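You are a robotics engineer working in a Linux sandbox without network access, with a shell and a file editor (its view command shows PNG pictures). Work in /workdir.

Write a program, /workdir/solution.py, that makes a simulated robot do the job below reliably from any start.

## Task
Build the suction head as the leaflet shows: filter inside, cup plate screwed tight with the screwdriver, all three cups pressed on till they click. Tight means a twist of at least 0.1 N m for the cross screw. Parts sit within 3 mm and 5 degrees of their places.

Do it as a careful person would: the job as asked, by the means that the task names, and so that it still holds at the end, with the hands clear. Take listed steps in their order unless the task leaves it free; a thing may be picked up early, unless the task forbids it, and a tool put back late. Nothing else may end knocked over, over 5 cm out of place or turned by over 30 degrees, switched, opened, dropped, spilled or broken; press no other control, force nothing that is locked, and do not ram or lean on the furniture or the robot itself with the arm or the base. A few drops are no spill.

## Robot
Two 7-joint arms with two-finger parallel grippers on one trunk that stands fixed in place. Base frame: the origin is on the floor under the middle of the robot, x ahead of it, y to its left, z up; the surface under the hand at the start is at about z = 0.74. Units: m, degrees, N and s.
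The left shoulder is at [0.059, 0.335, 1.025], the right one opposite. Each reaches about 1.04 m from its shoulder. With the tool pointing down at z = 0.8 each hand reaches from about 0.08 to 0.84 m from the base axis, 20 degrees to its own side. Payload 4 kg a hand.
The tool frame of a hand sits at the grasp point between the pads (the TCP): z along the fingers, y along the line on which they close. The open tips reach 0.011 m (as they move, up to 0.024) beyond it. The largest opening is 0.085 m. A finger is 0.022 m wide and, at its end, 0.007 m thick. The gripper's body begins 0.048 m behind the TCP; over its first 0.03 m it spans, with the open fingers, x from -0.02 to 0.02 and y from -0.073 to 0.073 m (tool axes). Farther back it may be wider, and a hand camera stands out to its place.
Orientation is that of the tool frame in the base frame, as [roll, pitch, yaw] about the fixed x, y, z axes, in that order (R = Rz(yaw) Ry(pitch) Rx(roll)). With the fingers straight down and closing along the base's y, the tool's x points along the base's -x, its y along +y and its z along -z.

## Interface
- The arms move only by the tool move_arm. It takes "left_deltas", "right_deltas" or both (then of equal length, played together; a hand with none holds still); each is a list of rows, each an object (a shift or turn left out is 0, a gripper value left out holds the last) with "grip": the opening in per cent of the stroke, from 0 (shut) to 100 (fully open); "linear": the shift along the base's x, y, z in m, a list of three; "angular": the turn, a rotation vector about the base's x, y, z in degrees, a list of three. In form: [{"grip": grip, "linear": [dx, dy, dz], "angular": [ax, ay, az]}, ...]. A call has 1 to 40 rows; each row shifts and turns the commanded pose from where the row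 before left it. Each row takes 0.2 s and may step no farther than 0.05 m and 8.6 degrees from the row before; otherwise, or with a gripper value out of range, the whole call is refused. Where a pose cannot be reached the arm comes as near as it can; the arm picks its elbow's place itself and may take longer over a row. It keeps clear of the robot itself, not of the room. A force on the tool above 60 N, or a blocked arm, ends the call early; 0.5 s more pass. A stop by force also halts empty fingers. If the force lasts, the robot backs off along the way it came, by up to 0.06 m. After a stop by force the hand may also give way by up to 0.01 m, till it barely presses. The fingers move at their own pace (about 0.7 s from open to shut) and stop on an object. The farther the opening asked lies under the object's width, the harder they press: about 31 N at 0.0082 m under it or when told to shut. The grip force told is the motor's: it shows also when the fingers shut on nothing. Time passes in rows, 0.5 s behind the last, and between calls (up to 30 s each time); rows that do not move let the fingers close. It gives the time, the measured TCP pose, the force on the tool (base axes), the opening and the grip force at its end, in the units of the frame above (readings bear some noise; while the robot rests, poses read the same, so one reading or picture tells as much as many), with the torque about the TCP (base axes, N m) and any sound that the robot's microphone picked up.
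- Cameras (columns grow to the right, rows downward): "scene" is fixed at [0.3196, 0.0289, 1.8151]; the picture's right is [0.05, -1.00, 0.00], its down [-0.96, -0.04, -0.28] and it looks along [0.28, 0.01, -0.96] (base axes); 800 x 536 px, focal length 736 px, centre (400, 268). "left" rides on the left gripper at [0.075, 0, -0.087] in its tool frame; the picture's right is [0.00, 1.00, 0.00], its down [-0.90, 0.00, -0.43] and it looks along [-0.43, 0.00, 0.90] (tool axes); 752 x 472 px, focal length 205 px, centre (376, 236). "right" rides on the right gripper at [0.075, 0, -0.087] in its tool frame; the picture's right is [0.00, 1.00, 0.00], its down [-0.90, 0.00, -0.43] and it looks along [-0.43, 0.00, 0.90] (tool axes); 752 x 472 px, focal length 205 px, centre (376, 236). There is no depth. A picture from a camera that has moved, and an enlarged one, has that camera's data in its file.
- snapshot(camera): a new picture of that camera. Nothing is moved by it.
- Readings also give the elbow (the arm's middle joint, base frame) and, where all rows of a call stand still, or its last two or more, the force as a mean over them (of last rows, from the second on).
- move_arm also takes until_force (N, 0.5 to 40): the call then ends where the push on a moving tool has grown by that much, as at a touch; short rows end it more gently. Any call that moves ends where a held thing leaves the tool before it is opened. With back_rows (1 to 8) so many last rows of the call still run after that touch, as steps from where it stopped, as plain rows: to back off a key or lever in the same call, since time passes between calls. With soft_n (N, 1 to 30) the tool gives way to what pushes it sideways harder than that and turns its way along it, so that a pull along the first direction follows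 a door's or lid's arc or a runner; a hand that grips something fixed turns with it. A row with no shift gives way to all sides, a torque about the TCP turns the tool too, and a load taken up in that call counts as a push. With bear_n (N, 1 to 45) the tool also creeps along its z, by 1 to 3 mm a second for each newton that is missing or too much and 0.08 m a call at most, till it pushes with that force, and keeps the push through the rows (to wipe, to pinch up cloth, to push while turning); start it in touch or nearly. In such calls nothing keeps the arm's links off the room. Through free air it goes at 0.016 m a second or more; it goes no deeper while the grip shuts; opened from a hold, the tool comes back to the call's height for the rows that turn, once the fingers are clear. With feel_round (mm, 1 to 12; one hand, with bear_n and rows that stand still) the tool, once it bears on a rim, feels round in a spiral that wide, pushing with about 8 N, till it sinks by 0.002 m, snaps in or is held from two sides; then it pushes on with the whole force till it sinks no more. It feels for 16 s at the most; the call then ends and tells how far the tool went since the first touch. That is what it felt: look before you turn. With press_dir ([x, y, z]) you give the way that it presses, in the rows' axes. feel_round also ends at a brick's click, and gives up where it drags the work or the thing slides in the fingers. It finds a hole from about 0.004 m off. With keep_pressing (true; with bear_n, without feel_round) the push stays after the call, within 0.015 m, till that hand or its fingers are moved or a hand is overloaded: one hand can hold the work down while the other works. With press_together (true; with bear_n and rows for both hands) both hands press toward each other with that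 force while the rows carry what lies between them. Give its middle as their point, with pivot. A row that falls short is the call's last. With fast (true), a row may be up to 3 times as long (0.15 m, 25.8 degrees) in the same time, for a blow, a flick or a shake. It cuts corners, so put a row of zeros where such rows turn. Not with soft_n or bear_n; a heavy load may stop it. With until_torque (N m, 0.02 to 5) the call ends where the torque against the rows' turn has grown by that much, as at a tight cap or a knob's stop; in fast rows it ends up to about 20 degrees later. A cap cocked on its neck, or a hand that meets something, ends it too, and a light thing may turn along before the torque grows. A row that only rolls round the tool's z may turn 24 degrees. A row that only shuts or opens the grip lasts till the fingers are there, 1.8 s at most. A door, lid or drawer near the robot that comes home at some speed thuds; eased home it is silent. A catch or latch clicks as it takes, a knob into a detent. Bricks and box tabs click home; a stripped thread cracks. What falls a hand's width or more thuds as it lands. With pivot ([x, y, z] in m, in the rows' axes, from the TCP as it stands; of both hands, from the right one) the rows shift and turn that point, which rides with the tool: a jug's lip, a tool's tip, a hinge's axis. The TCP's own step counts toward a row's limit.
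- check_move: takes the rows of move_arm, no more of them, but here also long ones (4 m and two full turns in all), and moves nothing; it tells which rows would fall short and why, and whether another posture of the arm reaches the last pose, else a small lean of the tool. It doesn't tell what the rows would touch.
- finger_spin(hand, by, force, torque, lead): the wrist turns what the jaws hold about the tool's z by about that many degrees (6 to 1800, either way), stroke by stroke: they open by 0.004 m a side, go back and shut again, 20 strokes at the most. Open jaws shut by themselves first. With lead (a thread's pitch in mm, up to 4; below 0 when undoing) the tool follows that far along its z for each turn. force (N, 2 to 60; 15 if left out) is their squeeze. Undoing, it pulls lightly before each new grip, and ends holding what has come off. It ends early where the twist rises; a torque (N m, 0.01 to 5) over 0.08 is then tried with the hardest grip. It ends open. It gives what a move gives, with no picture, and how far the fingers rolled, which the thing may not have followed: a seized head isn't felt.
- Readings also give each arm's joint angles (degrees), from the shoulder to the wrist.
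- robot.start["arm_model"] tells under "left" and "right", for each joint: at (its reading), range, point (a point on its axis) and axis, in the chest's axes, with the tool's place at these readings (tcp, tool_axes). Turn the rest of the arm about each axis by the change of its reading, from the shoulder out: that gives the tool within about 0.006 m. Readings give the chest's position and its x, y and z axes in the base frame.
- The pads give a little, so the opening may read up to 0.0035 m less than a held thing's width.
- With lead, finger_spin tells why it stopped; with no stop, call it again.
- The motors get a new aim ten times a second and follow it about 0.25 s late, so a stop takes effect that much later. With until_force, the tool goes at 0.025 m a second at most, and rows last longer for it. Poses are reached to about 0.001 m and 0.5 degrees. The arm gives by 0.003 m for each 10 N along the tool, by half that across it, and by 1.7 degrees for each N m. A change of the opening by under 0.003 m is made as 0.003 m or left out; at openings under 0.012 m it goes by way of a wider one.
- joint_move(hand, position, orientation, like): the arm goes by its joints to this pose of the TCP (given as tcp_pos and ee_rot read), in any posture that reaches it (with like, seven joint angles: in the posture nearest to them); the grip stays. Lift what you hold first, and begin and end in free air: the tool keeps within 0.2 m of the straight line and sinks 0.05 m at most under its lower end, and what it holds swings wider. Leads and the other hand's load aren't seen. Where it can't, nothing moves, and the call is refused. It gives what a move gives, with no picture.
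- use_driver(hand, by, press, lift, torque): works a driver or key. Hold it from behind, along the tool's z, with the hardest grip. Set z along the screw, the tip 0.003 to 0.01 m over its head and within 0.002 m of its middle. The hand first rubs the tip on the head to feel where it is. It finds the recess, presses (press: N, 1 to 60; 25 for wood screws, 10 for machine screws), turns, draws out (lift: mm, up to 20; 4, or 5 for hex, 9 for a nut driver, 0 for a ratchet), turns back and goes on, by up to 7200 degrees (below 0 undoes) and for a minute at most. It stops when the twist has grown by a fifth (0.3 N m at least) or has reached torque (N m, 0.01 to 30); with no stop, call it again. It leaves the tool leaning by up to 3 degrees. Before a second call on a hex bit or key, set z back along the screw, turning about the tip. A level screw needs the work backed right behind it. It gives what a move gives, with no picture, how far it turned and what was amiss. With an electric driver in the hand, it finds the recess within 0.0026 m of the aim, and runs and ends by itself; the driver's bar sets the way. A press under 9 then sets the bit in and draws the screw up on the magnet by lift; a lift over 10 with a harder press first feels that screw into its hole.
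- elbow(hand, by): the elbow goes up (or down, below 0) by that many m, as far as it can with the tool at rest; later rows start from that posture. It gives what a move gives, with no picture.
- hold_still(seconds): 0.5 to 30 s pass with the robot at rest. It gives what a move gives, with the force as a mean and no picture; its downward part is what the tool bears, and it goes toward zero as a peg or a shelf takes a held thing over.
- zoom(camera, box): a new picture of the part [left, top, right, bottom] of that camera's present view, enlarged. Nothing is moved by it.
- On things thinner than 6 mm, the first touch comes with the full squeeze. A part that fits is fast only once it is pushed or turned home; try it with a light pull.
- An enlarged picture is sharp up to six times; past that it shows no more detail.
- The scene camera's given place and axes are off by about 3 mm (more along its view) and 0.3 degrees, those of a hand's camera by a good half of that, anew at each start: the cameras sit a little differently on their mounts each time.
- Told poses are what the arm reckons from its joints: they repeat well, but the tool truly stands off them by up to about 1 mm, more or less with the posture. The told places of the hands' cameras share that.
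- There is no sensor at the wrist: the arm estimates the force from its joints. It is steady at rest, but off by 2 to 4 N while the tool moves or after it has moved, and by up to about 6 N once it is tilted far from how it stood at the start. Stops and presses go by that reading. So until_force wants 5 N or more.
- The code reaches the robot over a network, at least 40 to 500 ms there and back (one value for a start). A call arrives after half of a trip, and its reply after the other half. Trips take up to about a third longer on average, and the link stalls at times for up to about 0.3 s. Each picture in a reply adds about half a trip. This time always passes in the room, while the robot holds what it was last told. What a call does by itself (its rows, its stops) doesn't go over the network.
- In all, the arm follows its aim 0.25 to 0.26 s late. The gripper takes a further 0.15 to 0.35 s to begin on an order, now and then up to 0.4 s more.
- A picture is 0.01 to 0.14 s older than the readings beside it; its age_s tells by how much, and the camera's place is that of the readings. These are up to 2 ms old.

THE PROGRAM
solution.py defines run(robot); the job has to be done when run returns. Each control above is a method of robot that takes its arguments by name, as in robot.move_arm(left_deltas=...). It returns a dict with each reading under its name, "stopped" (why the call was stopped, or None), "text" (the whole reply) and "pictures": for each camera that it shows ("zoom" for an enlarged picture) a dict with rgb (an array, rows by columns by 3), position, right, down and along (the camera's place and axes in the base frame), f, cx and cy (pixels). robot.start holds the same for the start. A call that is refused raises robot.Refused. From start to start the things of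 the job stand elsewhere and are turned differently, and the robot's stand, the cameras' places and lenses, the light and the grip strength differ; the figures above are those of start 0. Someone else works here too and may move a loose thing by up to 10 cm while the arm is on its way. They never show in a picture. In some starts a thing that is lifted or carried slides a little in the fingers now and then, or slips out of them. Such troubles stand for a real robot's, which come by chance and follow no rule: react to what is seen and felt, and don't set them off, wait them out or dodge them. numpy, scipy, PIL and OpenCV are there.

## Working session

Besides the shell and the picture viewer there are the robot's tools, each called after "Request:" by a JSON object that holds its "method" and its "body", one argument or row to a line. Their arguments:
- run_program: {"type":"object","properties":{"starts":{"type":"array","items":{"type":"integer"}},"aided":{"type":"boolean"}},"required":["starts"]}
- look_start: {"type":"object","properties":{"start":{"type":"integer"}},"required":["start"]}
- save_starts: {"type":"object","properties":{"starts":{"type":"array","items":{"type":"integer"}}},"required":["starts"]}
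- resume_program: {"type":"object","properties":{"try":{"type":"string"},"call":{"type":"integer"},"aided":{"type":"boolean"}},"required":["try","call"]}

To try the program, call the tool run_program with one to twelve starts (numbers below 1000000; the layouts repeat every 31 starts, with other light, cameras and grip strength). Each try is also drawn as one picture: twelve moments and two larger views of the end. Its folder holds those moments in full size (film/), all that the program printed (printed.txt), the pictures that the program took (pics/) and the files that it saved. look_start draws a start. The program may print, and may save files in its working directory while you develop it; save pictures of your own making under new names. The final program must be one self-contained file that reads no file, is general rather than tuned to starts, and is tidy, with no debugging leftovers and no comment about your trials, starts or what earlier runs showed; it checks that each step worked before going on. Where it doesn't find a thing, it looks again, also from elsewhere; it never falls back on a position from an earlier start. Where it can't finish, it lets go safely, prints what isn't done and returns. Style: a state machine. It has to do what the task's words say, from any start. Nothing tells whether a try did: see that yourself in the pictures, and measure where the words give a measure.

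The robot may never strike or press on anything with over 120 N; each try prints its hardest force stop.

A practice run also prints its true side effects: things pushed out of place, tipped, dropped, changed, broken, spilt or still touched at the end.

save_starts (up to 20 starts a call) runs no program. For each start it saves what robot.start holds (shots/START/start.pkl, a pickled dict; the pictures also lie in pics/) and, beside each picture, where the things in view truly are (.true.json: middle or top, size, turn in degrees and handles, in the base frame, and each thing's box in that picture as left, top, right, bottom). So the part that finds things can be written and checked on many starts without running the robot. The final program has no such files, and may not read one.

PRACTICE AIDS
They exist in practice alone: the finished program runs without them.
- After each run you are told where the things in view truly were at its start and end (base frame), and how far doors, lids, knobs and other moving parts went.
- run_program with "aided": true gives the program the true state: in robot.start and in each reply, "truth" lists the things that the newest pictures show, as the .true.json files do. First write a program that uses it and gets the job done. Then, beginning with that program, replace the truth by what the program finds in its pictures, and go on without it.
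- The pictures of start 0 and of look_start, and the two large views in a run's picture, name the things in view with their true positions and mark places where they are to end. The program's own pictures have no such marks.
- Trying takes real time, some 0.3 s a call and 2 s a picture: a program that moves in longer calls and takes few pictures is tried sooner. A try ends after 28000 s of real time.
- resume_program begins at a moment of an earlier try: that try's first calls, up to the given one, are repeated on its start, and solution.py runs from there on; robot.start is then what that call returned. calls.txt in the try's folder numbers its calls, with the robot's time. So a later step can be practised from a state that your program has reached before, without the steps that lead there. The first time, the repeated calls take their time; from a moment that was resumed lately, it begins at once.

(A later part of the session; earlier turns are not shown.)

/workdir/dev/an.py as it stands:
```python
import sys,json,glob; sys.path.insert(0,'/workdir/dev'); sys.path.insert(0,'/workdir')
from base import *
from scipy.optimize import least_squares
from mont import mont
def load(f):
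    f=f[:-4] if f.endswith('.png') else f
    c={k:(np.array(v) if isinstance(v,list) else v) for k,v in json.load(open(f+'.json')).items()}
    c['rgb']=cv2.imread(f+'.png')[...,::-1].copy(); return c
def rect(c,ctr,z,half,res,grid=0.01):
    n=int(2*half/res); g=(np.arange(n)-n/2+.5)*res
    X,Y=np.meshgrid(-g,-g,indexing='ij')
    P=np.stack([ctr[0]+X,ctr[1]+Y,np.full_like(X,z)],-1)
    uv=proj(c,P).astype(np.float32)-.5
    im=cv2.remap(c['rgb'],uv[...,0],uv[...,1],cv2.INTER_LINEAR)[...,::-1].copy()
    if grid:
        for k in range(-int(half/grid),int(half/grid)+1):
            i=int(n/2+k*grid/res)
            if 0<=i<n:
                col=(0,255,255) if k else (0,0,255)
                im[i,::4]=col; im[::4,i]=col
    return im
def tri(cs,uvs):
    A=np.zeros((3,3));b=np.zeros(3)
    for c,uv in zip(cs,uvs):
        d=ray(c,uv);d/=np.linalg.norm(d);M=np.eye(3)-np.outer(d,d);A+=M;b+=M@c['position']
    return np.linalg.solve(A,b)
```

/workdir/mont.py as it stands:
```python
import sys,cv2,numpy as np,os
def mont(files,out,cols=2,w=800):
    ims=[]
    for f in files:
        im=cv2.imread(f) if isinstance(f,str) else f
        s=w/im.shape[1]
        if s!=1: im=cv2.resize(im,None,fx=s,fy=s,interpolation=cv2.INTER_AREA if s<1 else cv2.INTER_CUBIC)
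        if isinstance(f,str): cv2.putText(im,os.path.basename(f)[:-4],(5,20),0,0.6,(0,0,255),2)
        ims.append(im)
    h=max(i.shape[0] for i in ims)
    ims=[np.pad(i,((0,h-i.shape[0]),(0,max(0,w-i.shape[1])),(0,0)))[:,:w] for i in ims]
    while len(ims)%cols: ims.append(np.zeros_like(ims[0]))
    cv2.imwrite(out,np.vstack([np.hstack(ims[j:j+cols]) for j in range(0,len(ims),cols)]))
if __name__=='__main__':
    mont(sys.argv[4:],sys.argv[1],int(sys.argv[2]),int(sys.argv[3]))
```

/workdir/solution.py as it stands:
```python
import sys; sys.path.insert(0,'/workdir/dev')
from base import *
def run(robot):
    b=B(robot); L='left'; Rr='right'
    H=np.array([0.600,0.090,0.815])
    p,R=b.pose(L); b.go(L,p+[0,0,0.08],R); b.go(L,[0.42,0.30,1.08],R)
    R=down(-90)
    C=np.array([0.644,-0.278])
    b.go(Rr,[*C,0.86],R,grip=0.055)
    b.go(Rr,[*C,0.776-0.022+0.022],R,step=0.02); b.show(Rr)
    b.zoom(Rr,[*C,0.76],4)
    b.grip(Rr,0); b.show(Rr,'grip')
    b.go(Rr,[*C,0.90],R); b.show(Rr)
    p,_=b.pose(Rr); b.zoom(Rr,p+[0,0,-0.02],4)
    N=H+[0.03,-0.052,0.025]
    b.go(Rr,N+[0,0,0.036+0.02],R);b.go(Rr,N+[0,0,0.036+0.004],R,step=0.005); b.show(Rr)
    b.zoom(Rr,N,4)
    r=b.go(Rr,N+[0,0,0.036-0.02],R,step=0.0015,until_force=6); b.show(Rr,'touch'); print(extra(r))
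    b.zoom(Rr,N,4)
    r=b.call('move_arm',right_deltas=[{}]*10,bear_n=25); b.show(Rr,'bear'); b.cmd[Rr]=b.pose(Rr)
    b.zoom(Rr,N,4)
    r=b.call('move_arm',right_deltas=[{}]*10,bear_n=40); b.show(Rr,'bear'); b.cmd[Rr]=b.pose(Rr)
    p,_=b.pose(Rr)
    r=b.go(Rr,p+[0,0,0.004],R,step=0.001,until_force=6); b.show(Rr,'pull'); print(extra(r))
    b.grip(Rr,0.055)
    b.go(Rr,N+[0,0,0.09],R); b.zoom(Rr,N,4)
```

View /workdir/v/a.png

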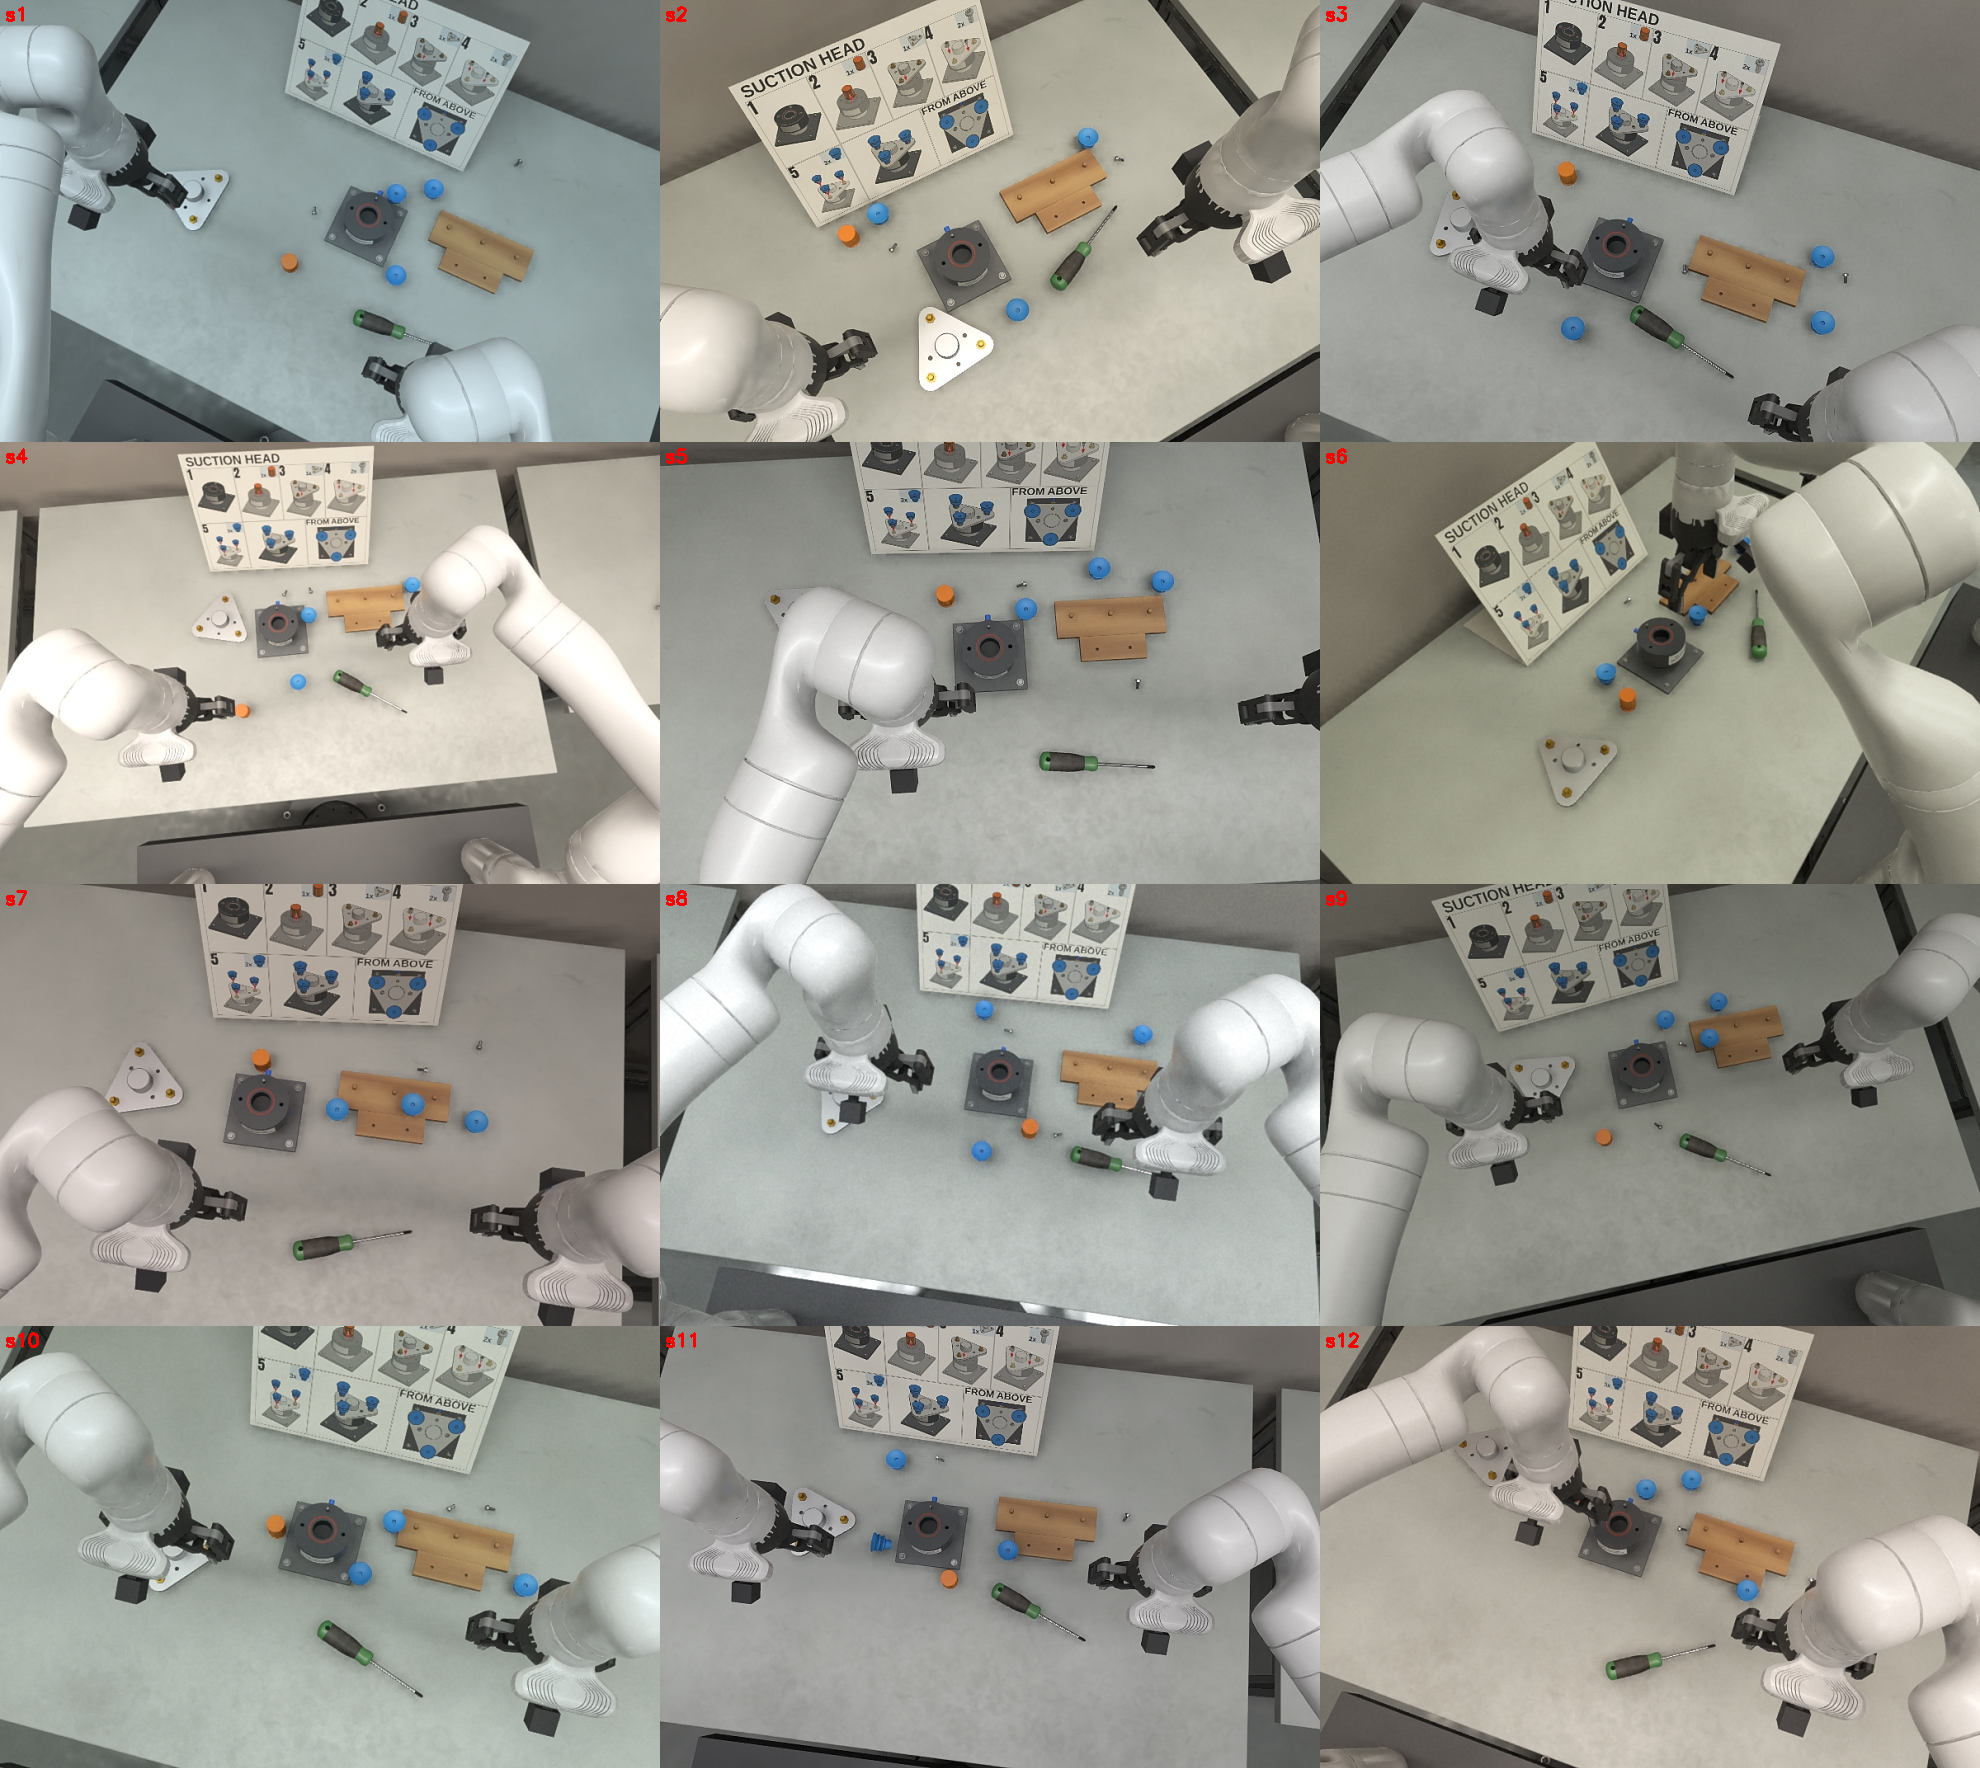

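View /workdir/v/b.png

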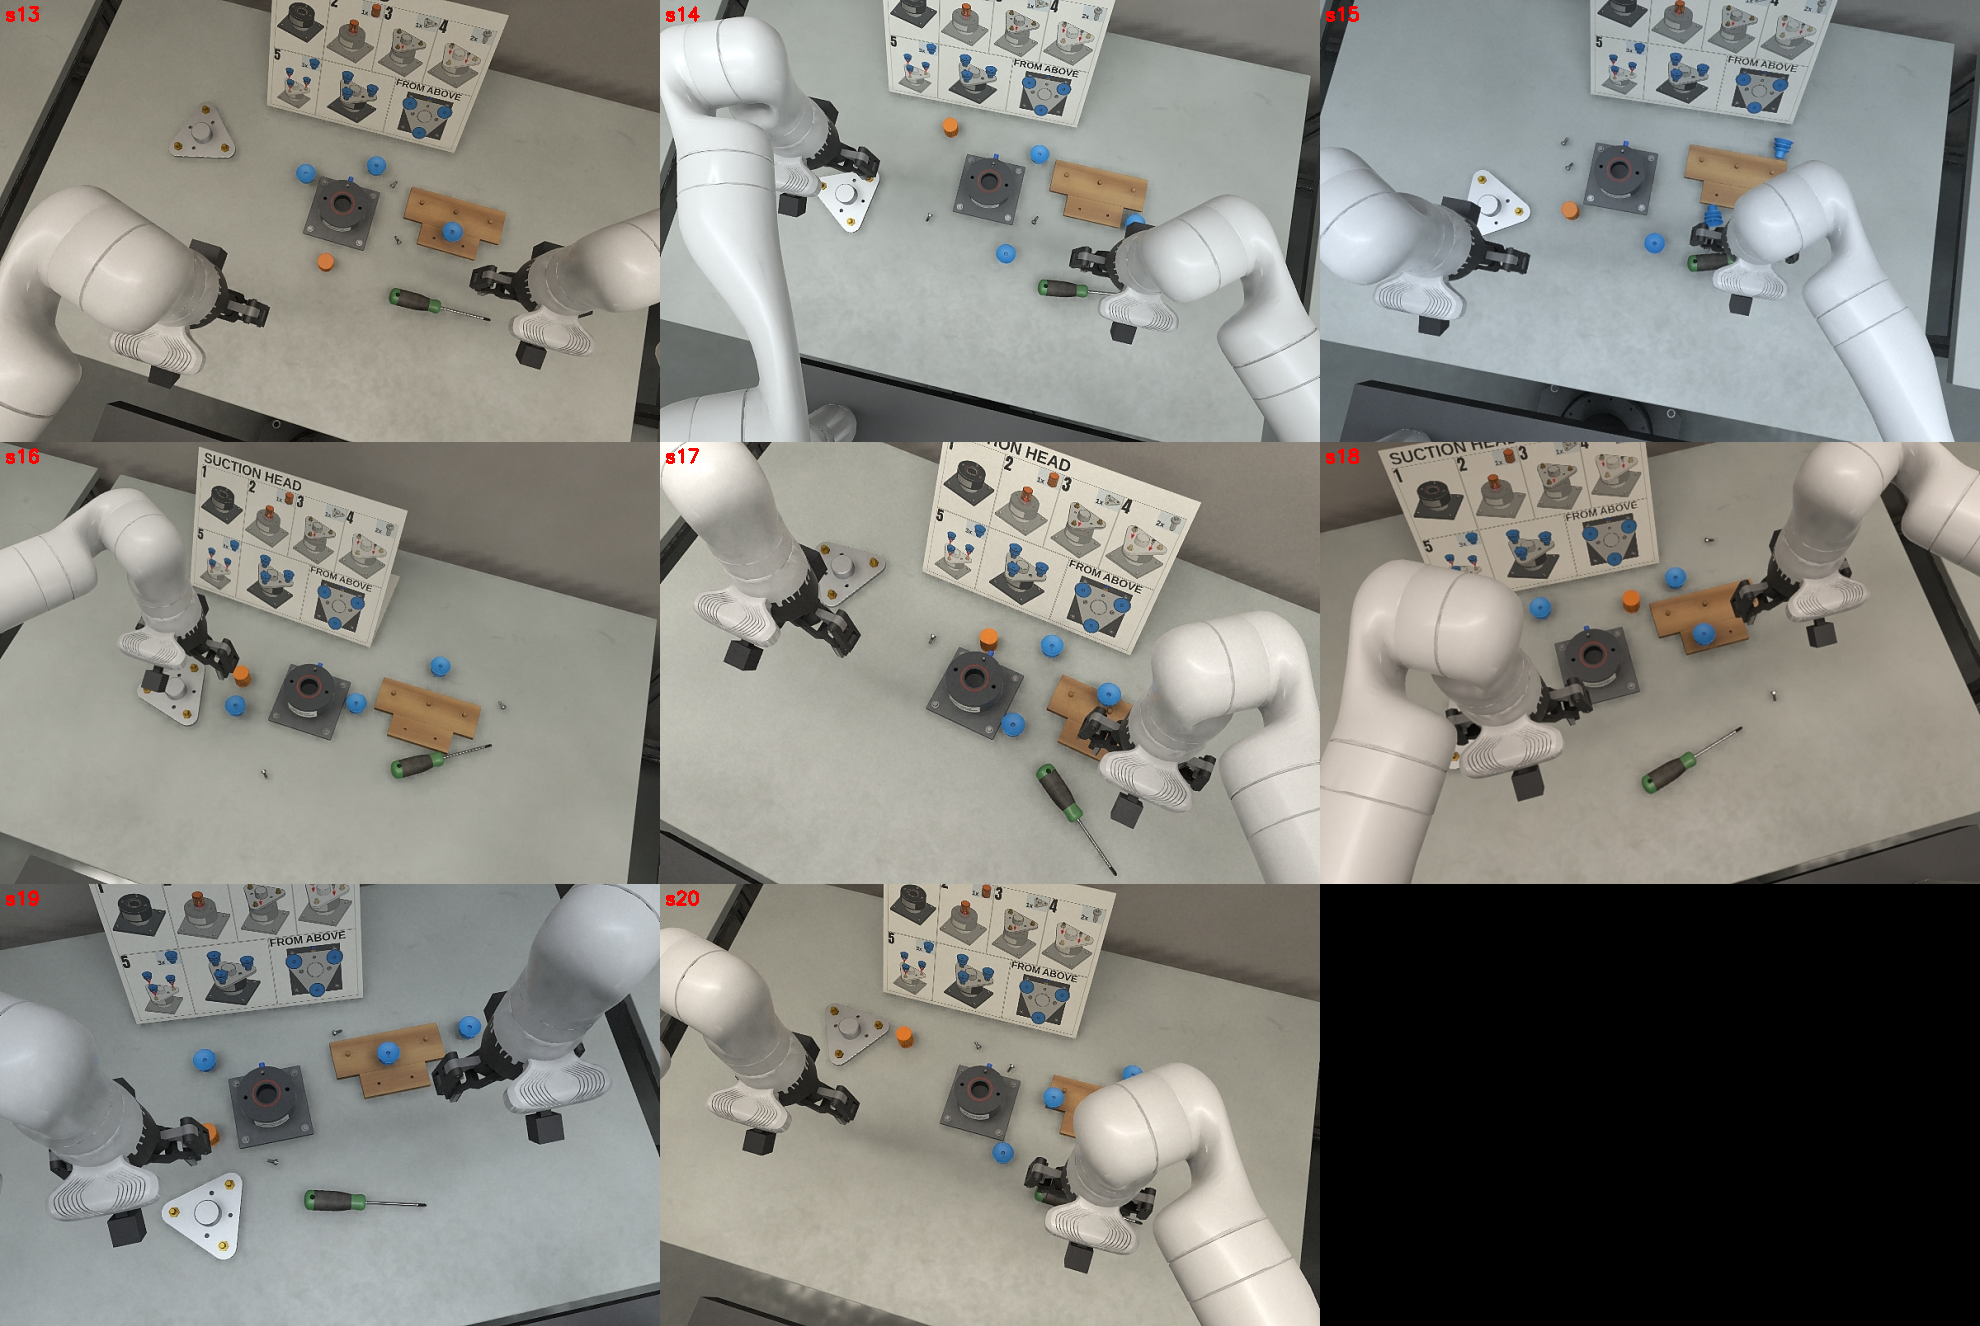

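```bash
cd /workdir; cat > dev/h1.py <<'E'
from an import *
import pickle
ims=[]
for s in range(21):
    c=load(f'/workdir/shots/{s}/pics/000_scene.png')
    res=0.001; ctr=(0.6,0.08); half=0.2
    im=rect(c,ctr,0.816,half,res,0).astype(np.float32)
    red=(im[...,2]-im[...,1])/(im.sum(2)/3+20)
    k=np.zeros((71,71),np.float32); r=np.hypot(*np.mgrid[-35:36,-35:36]); k[(r>20.5)&(r<24)]=1; k/=k.sum(); k2=((r>26)&(r<30)|(r<18)&(r>14)).astype(np.float32); k-=k2/k2.sum()
    sc=cv2.filter2D(np.clip(red,-0.1,0.35),-1,k); i,j=np.unravel_index(sc.argmax(),sc.shape)
    H=np.array([ctr[0]+half-(i+.5)*res,ctr[1]+half-(j+.5)*res])
    dl=[np.hypot(*(H+[0,d]-[0.059,0.335])) for d in(0.035,-0.035)]; dr=[np.hypot(*(H+[0,d]-[0.059,-0.335])) for d in(0.035,-0.035)]
    print(s,H,'%.2f'%sc.max(),'L',np.round(dl,3),'R',np.round(dr,3),'cam',c['position'],c['f'])
    ims.append(rect(c,H+[0.05,-0.05],0.745,0.3,0.0015,0.1))
mont(ims,'/workdir/v/a.png',5,400)
for s in range(21):
  for t in json.load(open(f'/workdir/shots/{s}/pics/000_scene.true.json'))['things']:
    if t['name']=='cross screw' and (t['centre'][2]!=0.744 or t['tilt']!=78): print(s,t)
E
cd dev; python h1.py; python - <<'E'
import pickle
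s=pickle.load(open('/workdir/shots/0/start.pkl','rb'))
print(s.keys()); print(s['arm_model'])
E
```

```text
0 [0.5945 0.0855] 0.33 L [0.577 0.606] R [0.703 0.66 ] cam [0.3196 0.0289 1.8151] 736.3
1 [0.6495 0.1335] 0.31 L [0.614 0.636] R [0.776 0.733] cam [0.3321 0.0662 1.8438] 682.5
2 [0.5995 0.0385] 0.32 L [0.6   0.634] R [0.678 0.638] cam [0.3435 0.1196 1.7092] 655.0
3 [0.6515 0.1415] 0.34 L [0.613 0.635] R [0.783 0.739] cam [ 0.3059 -0.0492  1.7794] 736.3
4 [0.6495 0.0915] 0.25 L [0.626 0.653] R [0.749 0.708] cam [ 0.3336 -0.0028  1.7908] 513.3
5 [0.5995 0.1885] 0.32 L [0.552 0.57 ] R [0.777 0.729] cam [0.3666 0.2017 1.8273] 736.3
6 [0.5985 0.1445] 0.31 L [0.561 0.585] R [0.746 0.699] cam [0.2384 0.6683 1.5682] 612.8
7 [0.6475 0.0865] 0.31 L [0.626 0.653] R [0.745 0.704] cam [ 0.3919 -0.0655  1.8008] 736.3
8 [ 0.6005 -0.0105] 0.31 L [0.624 0.662] R [0.65  0.614] cam [ 0.1814 -0.0531  1.8032] 658.7
9 [0.5995 0.0405] 0.28 L [0.6   0.633] R [0.679 0.639] cam [0.3309 0.0794 1.7412] 572.6
10 [0.6585 0.0415] 0.35 L [0.653 0.684] R [0.727 0.69 ] cam [ 0.3428 -0.0486  1.7488] 716.9
11 [0.6015 0.0875] 0.31 L [0.583 0.612] R [0.71  0.667] cam [ 0.3446 -0.0602  1.8007] 657.3
12 [0.5995 0.0875] 0.29 L [0.581 0.61 ] R [0.708 0.665] cam [ 0.264  -0.0883  1.7619] 670.7
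13 [0.6465 0.1375] 0.30 L [0.61  0.632] R [0.776 0.733] cam [0.3743 0.0821 1.7484] 605.5
14 [0.5945 0.1375] 0.30 L [0.56  0.584] R [0.738 0.691] cam [0.3575 0.0796 1.7844] 605.0
15 [0.6535 0.0405] 0.30 L [0.649 0.68 ] R [0.722 0.685] cam [ 0.4021 -0.0642  1.8125] 659.7
16 [0.6005 0.0885] 0.33 L [0.581 0.61 ] R [0.71  0.666] cam [ 0.1643 -0.1002  1.8647] 736.3
17 [0.5985 0.0905] 0.34 L [0.579 0.608] R [0.709 0.666] cam [ 0.2903 -0.0884  1.754 ] 736.3
18 [0.5955 0.0895] 0.31 L [0.576 0.605] R [0.706 0.663] cam [0.2383 0.0853 1.8006] 736.3
19 [0.5975 0.1895] 0.35 L [0.55  0.568] R [0.777 0.728] cam [0.2654 0.1536 1.7462] 723.4
20 [0.6455 0.0855] 0.32 L [0.624 0.652] R [0.743 0.702] cam [ 0.2959 -0.0341  1.7682] 666.4
dict_keys(['stopped', 'text', 't', 'left_tcp_pos', 'left_ee_rot', 'left_wrist_force', 'left_torque', 'left_opening', 'left_gripper_force', 'left_joint angles', 'left_elbow', 'right_tcp_pos', 'right_ee_rot', 'right_wrist_force', 'right_torque', 'right_opening', 'right_gripper_force', 'right_joint angles', 'right_elbow', 'chest position', 'chest axes', 'pictures', 'arm_model'])
{'left': {'at': [-12.88, 25.36, -41.93, 81.25, 16.86, 79.79, 150.75], 'range': [[-175.0, 175.0], [-126.0, 126.0], [-175.0, 175.0], [2.0, 145.0], [-175.0, 175.0], [-117.0, 117.0], [-175.0, 175.0]], 'point': [[0.06, 0.33, -0.1284], [0.0588, 0.3352, 0.0], [0.1452, 0.3615, 0.1901], [0.2304, 0.3761, 0.382], [0.4066, 0.2704, 0.3469], [0.4974, 0.2192, 0.3281], [0.4973, 0.219, 0.1606]], 'axis': [[0.0, 0.0, -1.0], [-0.2229, 0.9749, 0.0], [0.4175, 0.0954, 0.9036], [0.4228, 0.8599, -0.2862], [0.8585, -0.4812, -0.1775], [0.4888, 0.8724, -0.0007], [-0.0005, -0.0006, -1.0]], 'slides': [False, False, False, False, False, False, False], 'tcp': [0.4972, 0.2189, 0.0186], 'tool_axes': [[-1.0, 0.0002, 0.0005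], [0.0002, 1.0, -0.0006], [-0.0005, -0.0006, -1.0]]}, 'right': {'at': [-22.06, 32.16, -59.98, 84.4, 27.94, 79.4, 140.91], 'range': [[-175.0, 175.0], [-126.0, 126.0], [-175.0, 175.0], [2.0, 145.0], [-175.0, 175.0], [-117.0, 117.0], [-175.0, 175.0]], 'point': [[0.06, -0.33, -0.1284], [0.058, -0.335, 0.0], [0.1594, -0.383, 0.1781], [0.26, -0.4203, 0.3591], [0.4158, -0.2862, 0.3241], [0.4965, -0.2204, 0.3047], [0.4966, -0.22, 0.1373]], 'axis': [[0.0, 0.0, 1.0], [0.3757, 0.9268, 0.0], [-0.4933, 0.2, -0.8466], [-0.4913, 0.7391, 0.4609], [-0.7626, -0.6207, 0.1824], [-0.6312, 0.7756, 0.0002], [-0.0011, -0.0012, 1.0]], 'slides': [False, False, False, False, False, False, False], 'tcp': [0.4967, -0.2198, -0.0048], 'tool_axes': [[-1.0, -0.0008, -0.0011], [-0.0008, 1.0, 0.0012], [0.0011, 0.0012, -1.0]]}}
```

View /workdir/v/a.png

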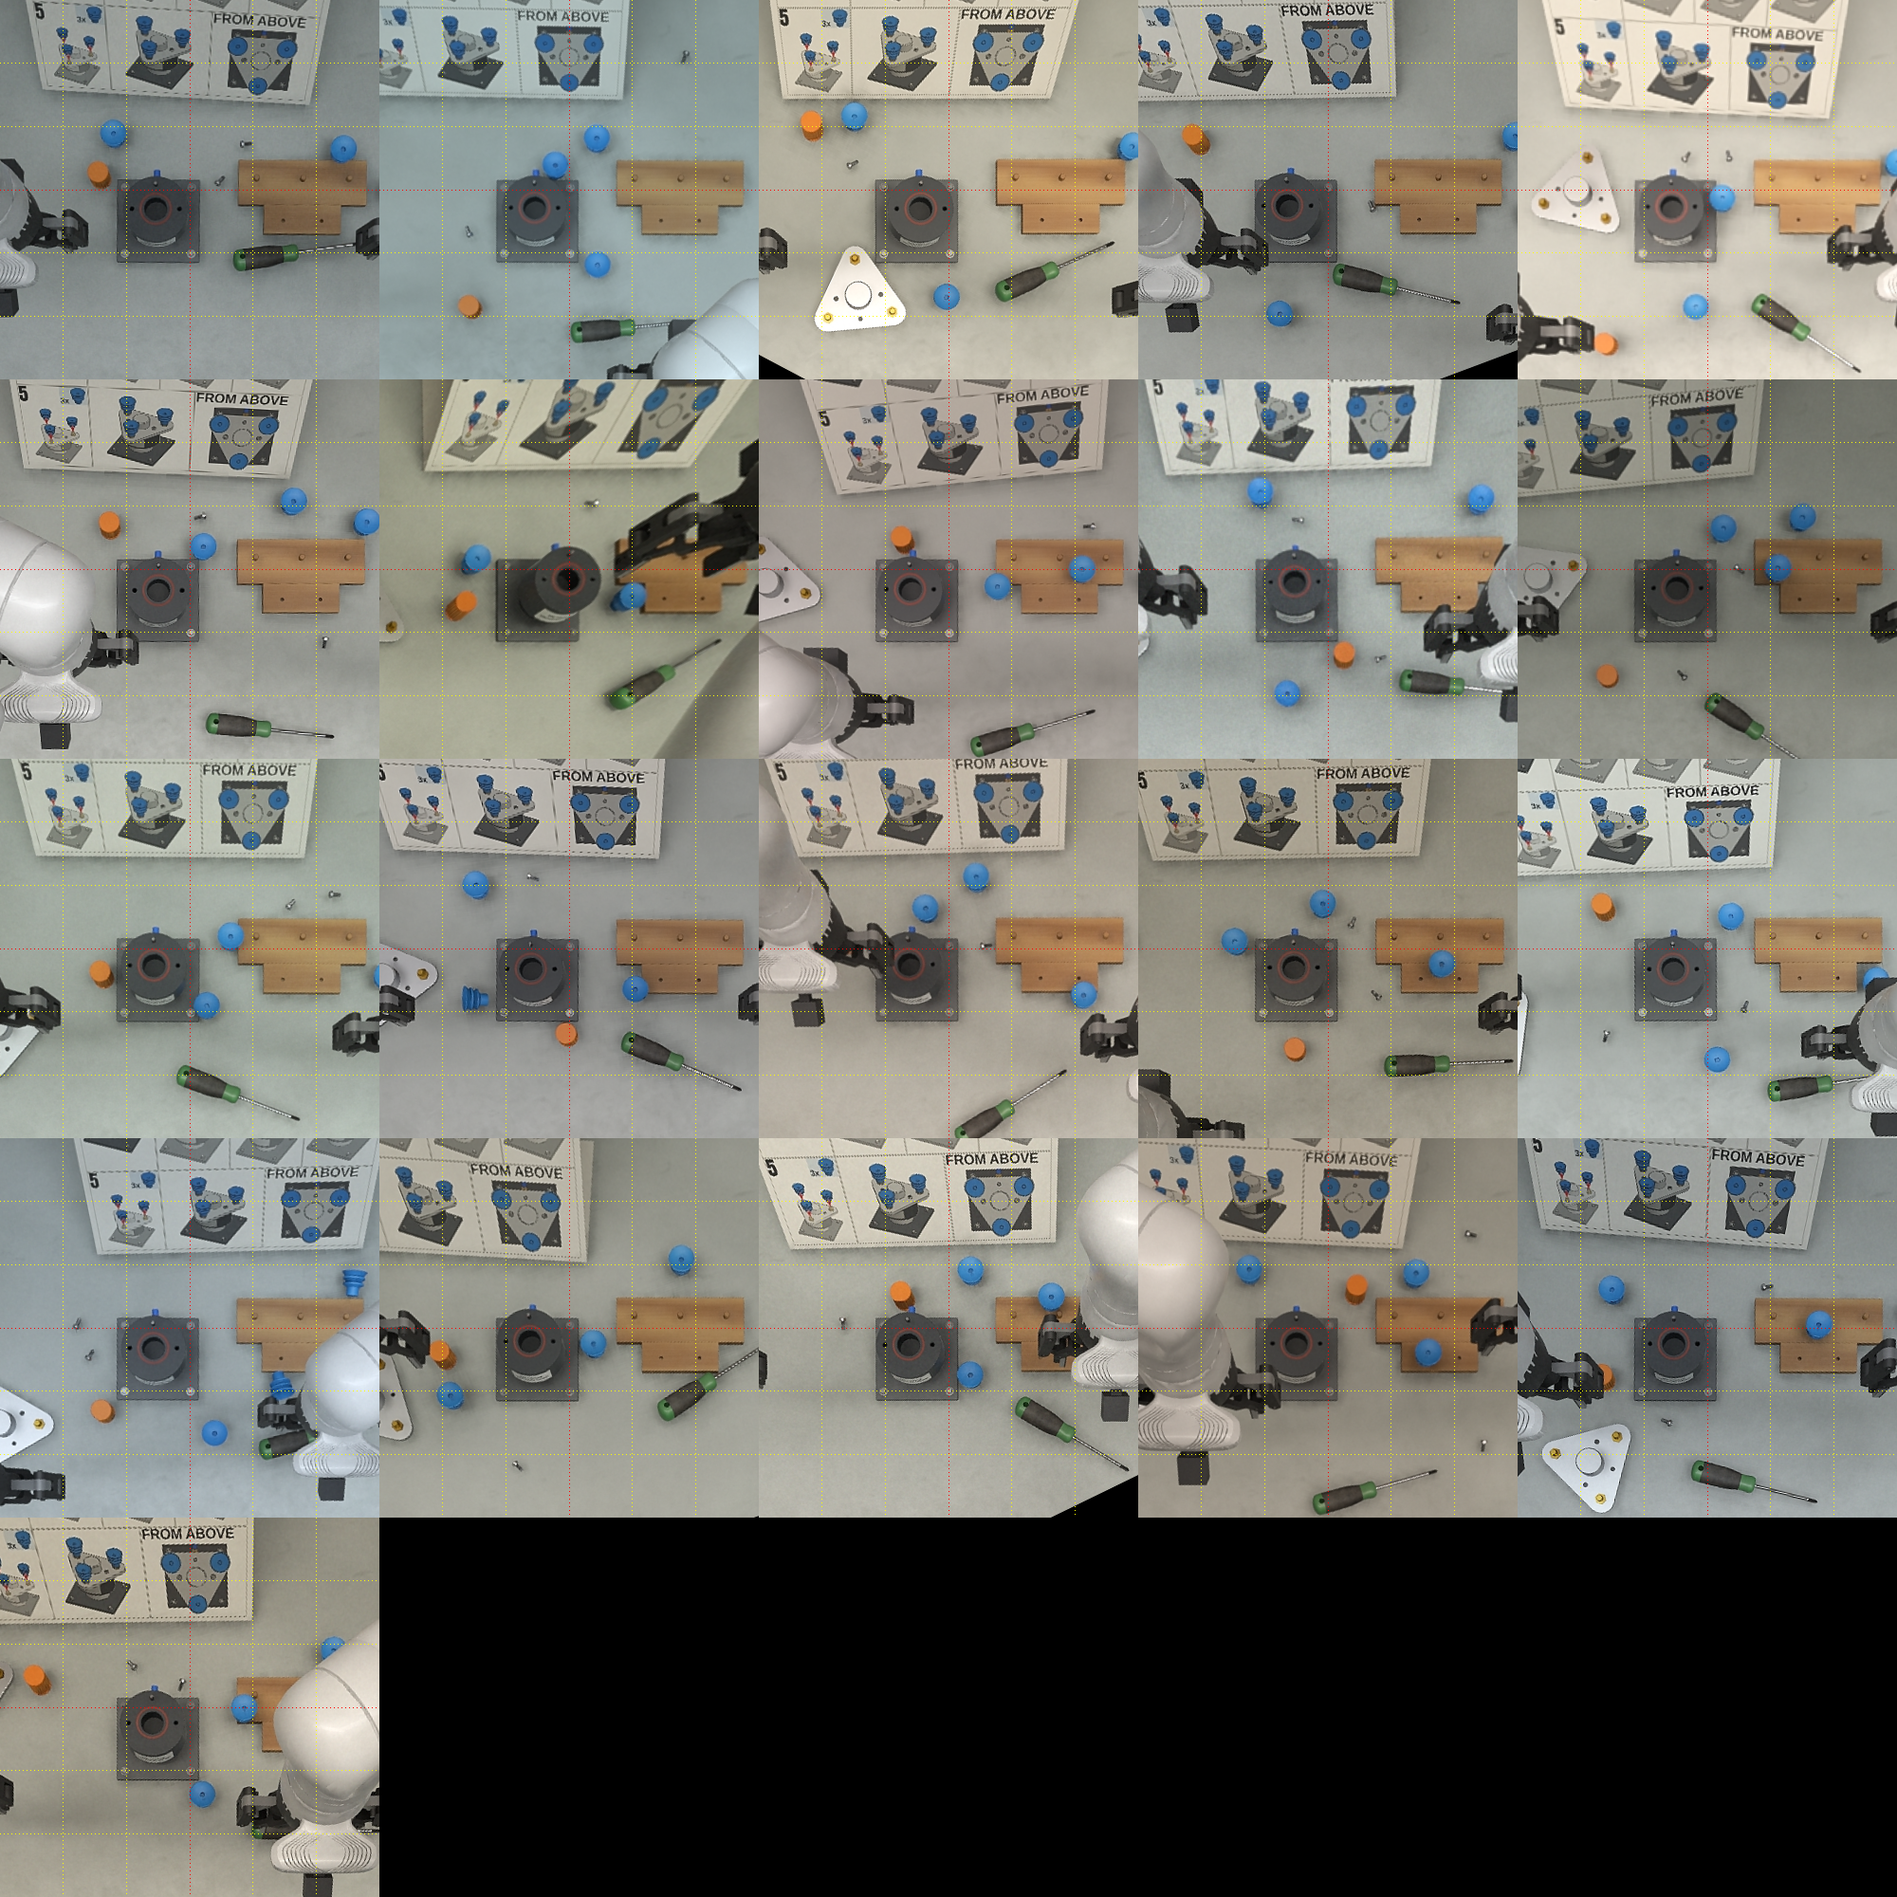

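```bash
mkdir -p /workdir/src; cd /workdir/src; cat > 10_geometry.py <<'E'
"""Builds the suction head: filter, cup plate, two screws and three cups.

The job is a state machine (class Job). Each state finds what it needs in new
pictures, acts, checks the outcome and names the next state. Poses are 4 x 4
matrices in the base frame; lengths are in m, angles in degrees.
"""
import itertools
from dataclasses import dataclass, field

import cv2
import numpy as np
from scipy.ndimage import map_coordinates
from scipy.spatial.transform import Rotation

X, Y, Z = np.eye(3)
TABLE = 0.74


class Setback(Exception):
    """A step did not work; its state may be tried again."""


# --------------------------------------------------------------------- geometry

def unit(v):
    v = np.asarray(v, float)
    return v / np.linalg.norm(v, axis=-1, keepdims=True)


def turn(axis, degrees):
    return Rotation.from_rotvec(unit(axis) * degrees, degrees=True).as_matrix()


def heading(degrees):
    return turn(Z, degrees) @ X


def bearing(v):
    return float(np.degrees(np.arctan2(v[1], v[0])))


def wrap(degrees):
    return (degrees + 180.0) % 360.0 - 180.0


def angle(a, b):
    return float(np.degrees(np.arccos(np.clip(unit(a) @ unit(b), -1, 1))))


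def swing(a, b):
    """The least rotation that takes direction a to direction b."""
    axis = np.cross(a, b)
    return turn(axis, angle(a, b)) if np.linalg.norm(axis) > 1e-9 else np.eye(3)


def axes(z, x):
    """The rotation with this z axis and its x axis nearest to x."""
    z = unit(z)
    y = unit(np.cross(z, x))
    return np.column_stack([np.cross(y, z), y, z])


def pose(position=(0, 0, 0), rotation=np.eye(3)):
    T = np.eye(4)
    T[:3, :3], T[:3, 3] = rotation, position
    return T


def origin(T):
    return T[:3, 3]


def inverse(T):
    return pose(-T[:3, :3].T @ origin(T), T[:3, :3].T)


def apply(T, points):
    return np.asarray(points, float) @ T[:3, :3].T + origin(T)


def shifted(T, by):
    return pose(by) @ T


def backed(T, by):
    """The tool pose T drawn back along its fingers."""
    return T @ pose(-by * Z)


def apart(a, b):
    """The level distance between two points."""
    return float(np.hypot(*(np.asarray(a)[:2] - np.asarray(b)[:2])))


def tool_axes(yaw, lean=(0, 0, 0)):
    """Fingers down, turned by yaw about the vertical, then leaned by a rotation vector."""
    return Rotation.from_rotvec(lean, degrees=True).as_matrix() @ turn(Z, yaw) @ np.diag([-1.0, 1, -1])


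def yaw_and_lean(R):
    lean = swing(-Z, R[:, 2])
    return bearing(-lean.T @ R[:, 0]), Rotation.from_matrix(lean).as_rotvec(degrees=True)


def ring(radius, z, centre=(0, 0), n=32, phase=0.0):
    a = np.radians(phase + np.arange(n) * 360 / n)
    return np.column_stack([centre[0] + radius * np.cos(a), centre[1] + radius * np.sin(a), np.full(n, z)])


def lathe(*profile, centre=(0, 0)):
    """A turned body as convex solids, from (z, radius) pairs."""
    rings = [ring(r, z, centre) for z, r in profile]
    return [np.vstack(pair) for pair in zip(rings, rings[1:])]


def box(xs, ys, zs):
    return np.array(list(itertools.product(xs, ys, zs)), float)


def moved(T, solids):
    return [apply(T, s) for s in solids]

E
cat > 30_arm.py <<'E'

# ------------------------------------------------------------------------- arms

STROKE = 0.085
WRIST = 0.3095
CAMERA_PLACE = np.array([0.075, 0, -0.087])
CAMERA_LOOK = unit([-0.43, 0, 0.90])


def fingertip(opening):
    """How far the fingertips reach beyond the TCP."""
    return 0.024 - 0.057 * (1 - np.sqrt(1 - (opening / 0.114 - 0.088) ** 2))


def hand_boxes(opening):
    """The hand as boxes (low corner, high corner) in the tool frame; the fingers come first."""
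    tip, w = fingertip(opening), opening / 2
    finger = [((-0.011, w, tip - 0.006), (0.011, w + 0.0075, tip)),
              ((-0.0115, w, tip - 0.034), (0.0115, w + 0.014, tip - 0.006)),
              ((-0.02, w, tip - 0.058), (0.02, w + 0.032, tip - 0.034)),
              ((-0.02, w, -0.095), (0.02, max(0.063, w + 0.031), tip - 0.052))]
    mirrored = [((a[0], -b[1], a[2]), (b[0], -a[1], b[2])) for a, b in finger]
    body = [((-0.022, -0.04, -0.08), (0.022, 0.04, -0.048)),
            ((-0.04, -0.042, -0.15), (0.04, 0.042, -0.078)),
            ((0.04, -0.02, -0.125), (0.1, 0.02, -0.078)),
            ((-0.07, -0.05, -0.2), (0.085, 0.05, -0.135)),
            ((-0.05, -0.05, -0.36), (0.05, 0.05, -0.2))]
    return np.array(finger + mirrored + body)


def hand_solids(T, opening):
    return moved(T, [box(*b.T) for b in hand_boxes(opening)])


class Arm:
    """One arm: its readings, its commanded pose and its moves."""

    def __init__(self, robot, name, readings):
        self.robot, self.name, self.readings = robot, name, readings
        self.side = 1 if name == "left" else -1
        self.shoulder = np.array([0.059, 0.335 * self.side, 1.025])
        self.camera_error = np.zeros(3)
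        self.aim = self.pose
        self.yaw = self.unwound(self.aim)

    def read(self, key):
        return self.readings[f"{self.name}_{key}"]

    @property
    def pose(self):
        return pose(self.read("tcp_pos"), Rotation.from_euler("xyz", self.read("ee_rot"), degrees=True).as_matrix())

    @property
    def opening(self):
        return self.read("opening")

    def outward(self, point):
        """The level direction from the shoulder to a point."""
        return unit((point - self.shoulder) * [1, 1, 0])

    def stretch(self, T):
        """The distance from the shoulder to the wrist at this tool pose."""
        return float(np.linalg.norm(origin(backed(T, WRIST)) - self.shoulder))

    def middle_yaw(self, T):
        """The yaw at which the last joint stands in the middle of its range."""
        return bearing(self.outward(origin(backed(T, WRIST)))) + 163 * self.side

    def unwound(self, T):
        """The yaw of T, counted within the last joint's range."""
        middle = self.middle_yaw(T)
        return middle + wrap(yaw_and_lean(T[:3, :3])[0] - middle)

    def reaches(self, T, stretch=0.722):
        return 0.26 < self.stretch(T) < stretch and abs(self.unwound(T) - self.middle_yaw(T)) < 162

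    def path(self, goals, step=0.045, turn_step=8.0):
        """Poses in short steps from the commanded pose through the goals, and the last yaw."""
        poses, T, yaw = [], self.aim, self.yaw
        for goal in goals:
            lean = yaw_and_lean(T[:3, :3])[1]
            new_yaw, new_lean = yaw_and_lean(goal[:3, :3])
            new_yaw = yaw + wrap(new_yaw - yaw)
            if abs(new_yaw - yaw) > 20:
                new_yaw = self.unwound(goal)
            way = origin(goal) - origin(T)
            twist = abs(new_yaw - yaw) + np.linalg.norm(new_lean - lean)
            n = int(max(1, np.ceil(np.linalg.norm(way) / step), np.ceil(twist / turn_step)))
            poses += [pose(origin(T) + k * way, tool_axes(yaw + k * (new_yaw - yaw), lean + k * (new_lean - lean)))
                      for k in np.arange(1, n + 1) / n]
            T, yaw = goal, new_yaw
        return poses, yaw

    def rows(self, poses):
        return [{"linear": (origin(b) - origin(a)).tolist(),
                 "angular": Rotation.from_matrix(b[:3, :3] @ a[:3, :3].T).as_rotvec(degrees=True).tolist()}
                for a, b in zip([self.aim] + poses, poses)]

    def can_follow(self, goals):
        """Asks the robot whether the whole way through the goals is in reach."""
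        for coarseness in (1, 2, 4):
            poses, _ = self.path(goals, 0.15 * coarseness, 30 * coarseness)
            if len(poses) <= 40:
                break
        try:
            reply = self.robot.check_move(**{self.name + "_deltas": self.rows(poses)})
        except self.robot.Refused:
            return False
        return "every row is in reach" in reply["text"]

    def call(self, tool, **arguments):
        try:
            reply = getattr(self.robot, tool)(**arguments)
        except self.robot.Refused as refusal:
            raise Setback(f"the robot refused {tool}: {refusal}")
        self.readings.update(reply)
        return reply

    def play(self, rows, **options):
        return self.call("move_arm", **{self.name + "_deltas": rows}, **options)

    def resync(self):
        """Takes the measured pose as the commanded one, as the robot does after a stop."""
        self.aim = self.pose
        self.yaw += wrap(yaw_and_lean(self.aim[:3, :3])[0] - self.yaw)

    def move(self, *goals, step=0.045, turn_step=8.0, **options):
        """Moves through the goals; returns why it was stopped, or None."""
        poses, yaw = self.path(goals, step, turn_step)
        for first in range(0, len(poses), 40):
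            part = poses[first:first + 40]
            reply = self.play(self.rows(part), **options)
            short = np.linalg.norm(origin(self.pose) - origin(part[-1])) > 0.004 \
                or max(angle(self.pose[:3, k], part[-1][:3, k]) for k in (0, 2)) > 2.5
            if reply["stopped"] or short:
                self.resync()
                self.yaw = self.unwound(self.aim)
                return reply["stopped"] or "it fell short"
            self.aim = part[-1]
        self.yaw = yaw
        return None

    def go(self, *goals, **options):
        stop = self.move(*goals, **options)
        if stop:
            raise Setback(f"the {self.name} hand was stopped: {stop}")

    def feel(self, goal, force=6.0, step=0.002):
        """Moves gently toward the goal; returns whether it touched something on the way."""
        stop = self.move(goal, step=step, until_force=force)
        if stop and "left the tool" in stop:
            raise Setback(f"the {self.name} hand lost what it held")
        return bool(stop)

    def bear(self, force, rows=8, **options):
        """Presses with this force; returns the reply's text."""
        reply = self.play([{}] * rows, bear_n=force, **options)
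        self.resync()
        return reply["text"]

    def grip(self, opening):
        if self.play([{"grip": float(np.clip(100 * opening / STROKE, 0, 100))}])["stopped"]:
            self.resync()
        return self.opening

E
cat > /workdir/dev/collect.py <<'E'
import sys,pickle,glob
for f in ('10_geometry','30_arm'): exec(open('/workdir/src/%s.py'%f).read())
np.set_printoptions(precision=4,suppress=True,linewidth=200)
def run(robot):
    rd=dict(robot.start); L=Arm(robot,'left',rd); R=Arm(robot,'right',rd); log=[]
    def zoom(name,P,k,tag,arm=None,extra=None):
        if arm:
            T=arm.pose; Rm=T[:3,:3]; c=dict(position=apply(T,CAMERA_PLACE),right=Rm[:,1],along=Rm@CAMERA_LOOK,down=Rm@unit([-0.9,0,-0.43]),f=205,cx=376,cy=236); W,H=752,472
        else: c=robot.start['pictures']['scene']; W,H=800,536
        d=P-c['position']; u=c['cx']+c['f']*(d@c['right'])/(d@c['along']); v=c['cy']+c['f']*(d@c['down'])/(d@c['along'])
        w,h=W/k,H/k; l=np.clip(u-w/2,0,W-w); t=np.clip(v-h/2,0,H-h)
        r=robot.zoom(camera=name,box=[float(l),float(t),float(l+w),float(t+h)])
        log.append(dict(tag=tag,cam=name,pic=r['pictures']['zoom'],tool=arm.pose if arm else None,opening=arm.opening if arm else None,extra=extra,rd={k:v for k,v in rd.items() if k.startswith(('left','right'))}))
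    def park(a):
        a.go(pose([*origin(a.aim)[:2],max(0.95,origin(a.aim)[2])],a.aim[:3,:3]),pose([0.25,0.5*a.side,0.95],tool_axes(90*a.side)))
    for a in (L,R):
        a.go(pose([0.32,0.28*a.side,0.92],tool_axes(90*a.side)))
        zoom(a.name,apply(a.pose,[0,0,0]),3.2,'fingers',a)
        park(a); print(a.name,a.read('joint angles'),a.read('elbow'))
    r=robot.snapshot(camera='scene'); truth=r['truth']
    if isinstance(truth,dict): print(truth.keys()); 
    log.append(dict(tag='scene',cam='scene',pic=r['pictures']['scene'],truth=truth,rd={k:v for k,v in rd.items() if k.startswith(('left','right'))}))
    c=r['pictures']['scene']
    for x in (0.47,0.75):
        for y in (-0.2,0.15,0.45): zoom('scene',np.array([x,y,0.74]),2.2*736/c['f'],'tile')
    # housing
    res=0.001; g=(np.arange(400)-199.5)*res; XX,YY=np.meshgrid(0.6+g,0.08+g,indexing='ij'); d=np.stack([XX,YY,XX*0+0.816],-1)-c['position']
    u=c['cx']+c['f']*(d@c['right'])/(d@c['along'])-.5; v=c['cy']+c['f']*(d@c['down'])/(d@c['along'])-.5
    im=cv2.remap(np.ascontiguousarray(c['rgb']),u.astype(np.float32),v.astype(np.float32),1).astype(np.float32)
    red=(im[...,0]-im[...,1])/(im.sum(2)/3+20)
    k=np.zeros((71,71),np.float32); rr=np.hypot(*np.mgrid[-35:36,-35:36]); k[(rr>20.5)&(rr<24)]=1; k/=k.sum(); k2=((rr>26)&(rr<30)|(rr<18)&(rr>14)).astype(np.float32); k-=k2/k2.sum()
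    sc=cv2.filter2D(np.clip(red,-0.1,0.35),-1,k); i,j=np.unravel_index(sc.argmax(),sc.shape); H=np.array([XX[i,j],YY[i,j],0.815]); print('H',H)
    for yaw in (0,90,180,270):
        L.go(pose(H+[0,0,0.07],tool_axes(yaw))); zoom('left',H,3,'housing',L,H)
    def look(P,tag,t):
        global cur
        a=min((L,R),key=lambda a:apart(a.shoulder,P))
        if cur[0] is not a: park(cur[0]); cur[0]=a
        out=a.outward(P)
        for side in (-1,1):
            yaw=bearing(out)+a.side*25 if side<0 else bearing(out)+a.side*110
            Rm=tool_axes(yaw); look=Rm@unit([-0.3,0,0.95])
            T=pose([0,0,0],Rm); camz=0.985
            cam=P-look*(camz-P[2])/-look[2]
            T=pose(cam-Rm@CAMERA_PLACE,Rm)
            while a.stretch(T)>0.71 or origin(T)[0]>H[0]+0.13: T=shifted(T,-0.01*out)
            a.go(T); zoom(a.name,P,{'cross screw':6,'suction cup':4.5,'air filter':4.5}.get(tag,2.2),tag,a,t)
    global cur; cur=[L]
    things=truth['things'] if isinstance(truth,dict) and 'things' in truth else truth
    if isinstance(things,dict): things=things['scene']
    things=[t for t in things if t['name'] in ('cross screw','suction cup','air filter','cup plate','cross screwdriver')]
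    for t in sorted(things,key=lambda t:-t['centre'][1]): look(np.array(t['centre']),t['name'],t)
    pickle.dump(log,open('log.pkl','wb'))
E
cp /workdir/dev/collect.py /workdir/solution.py
```

```text
(no output)
```

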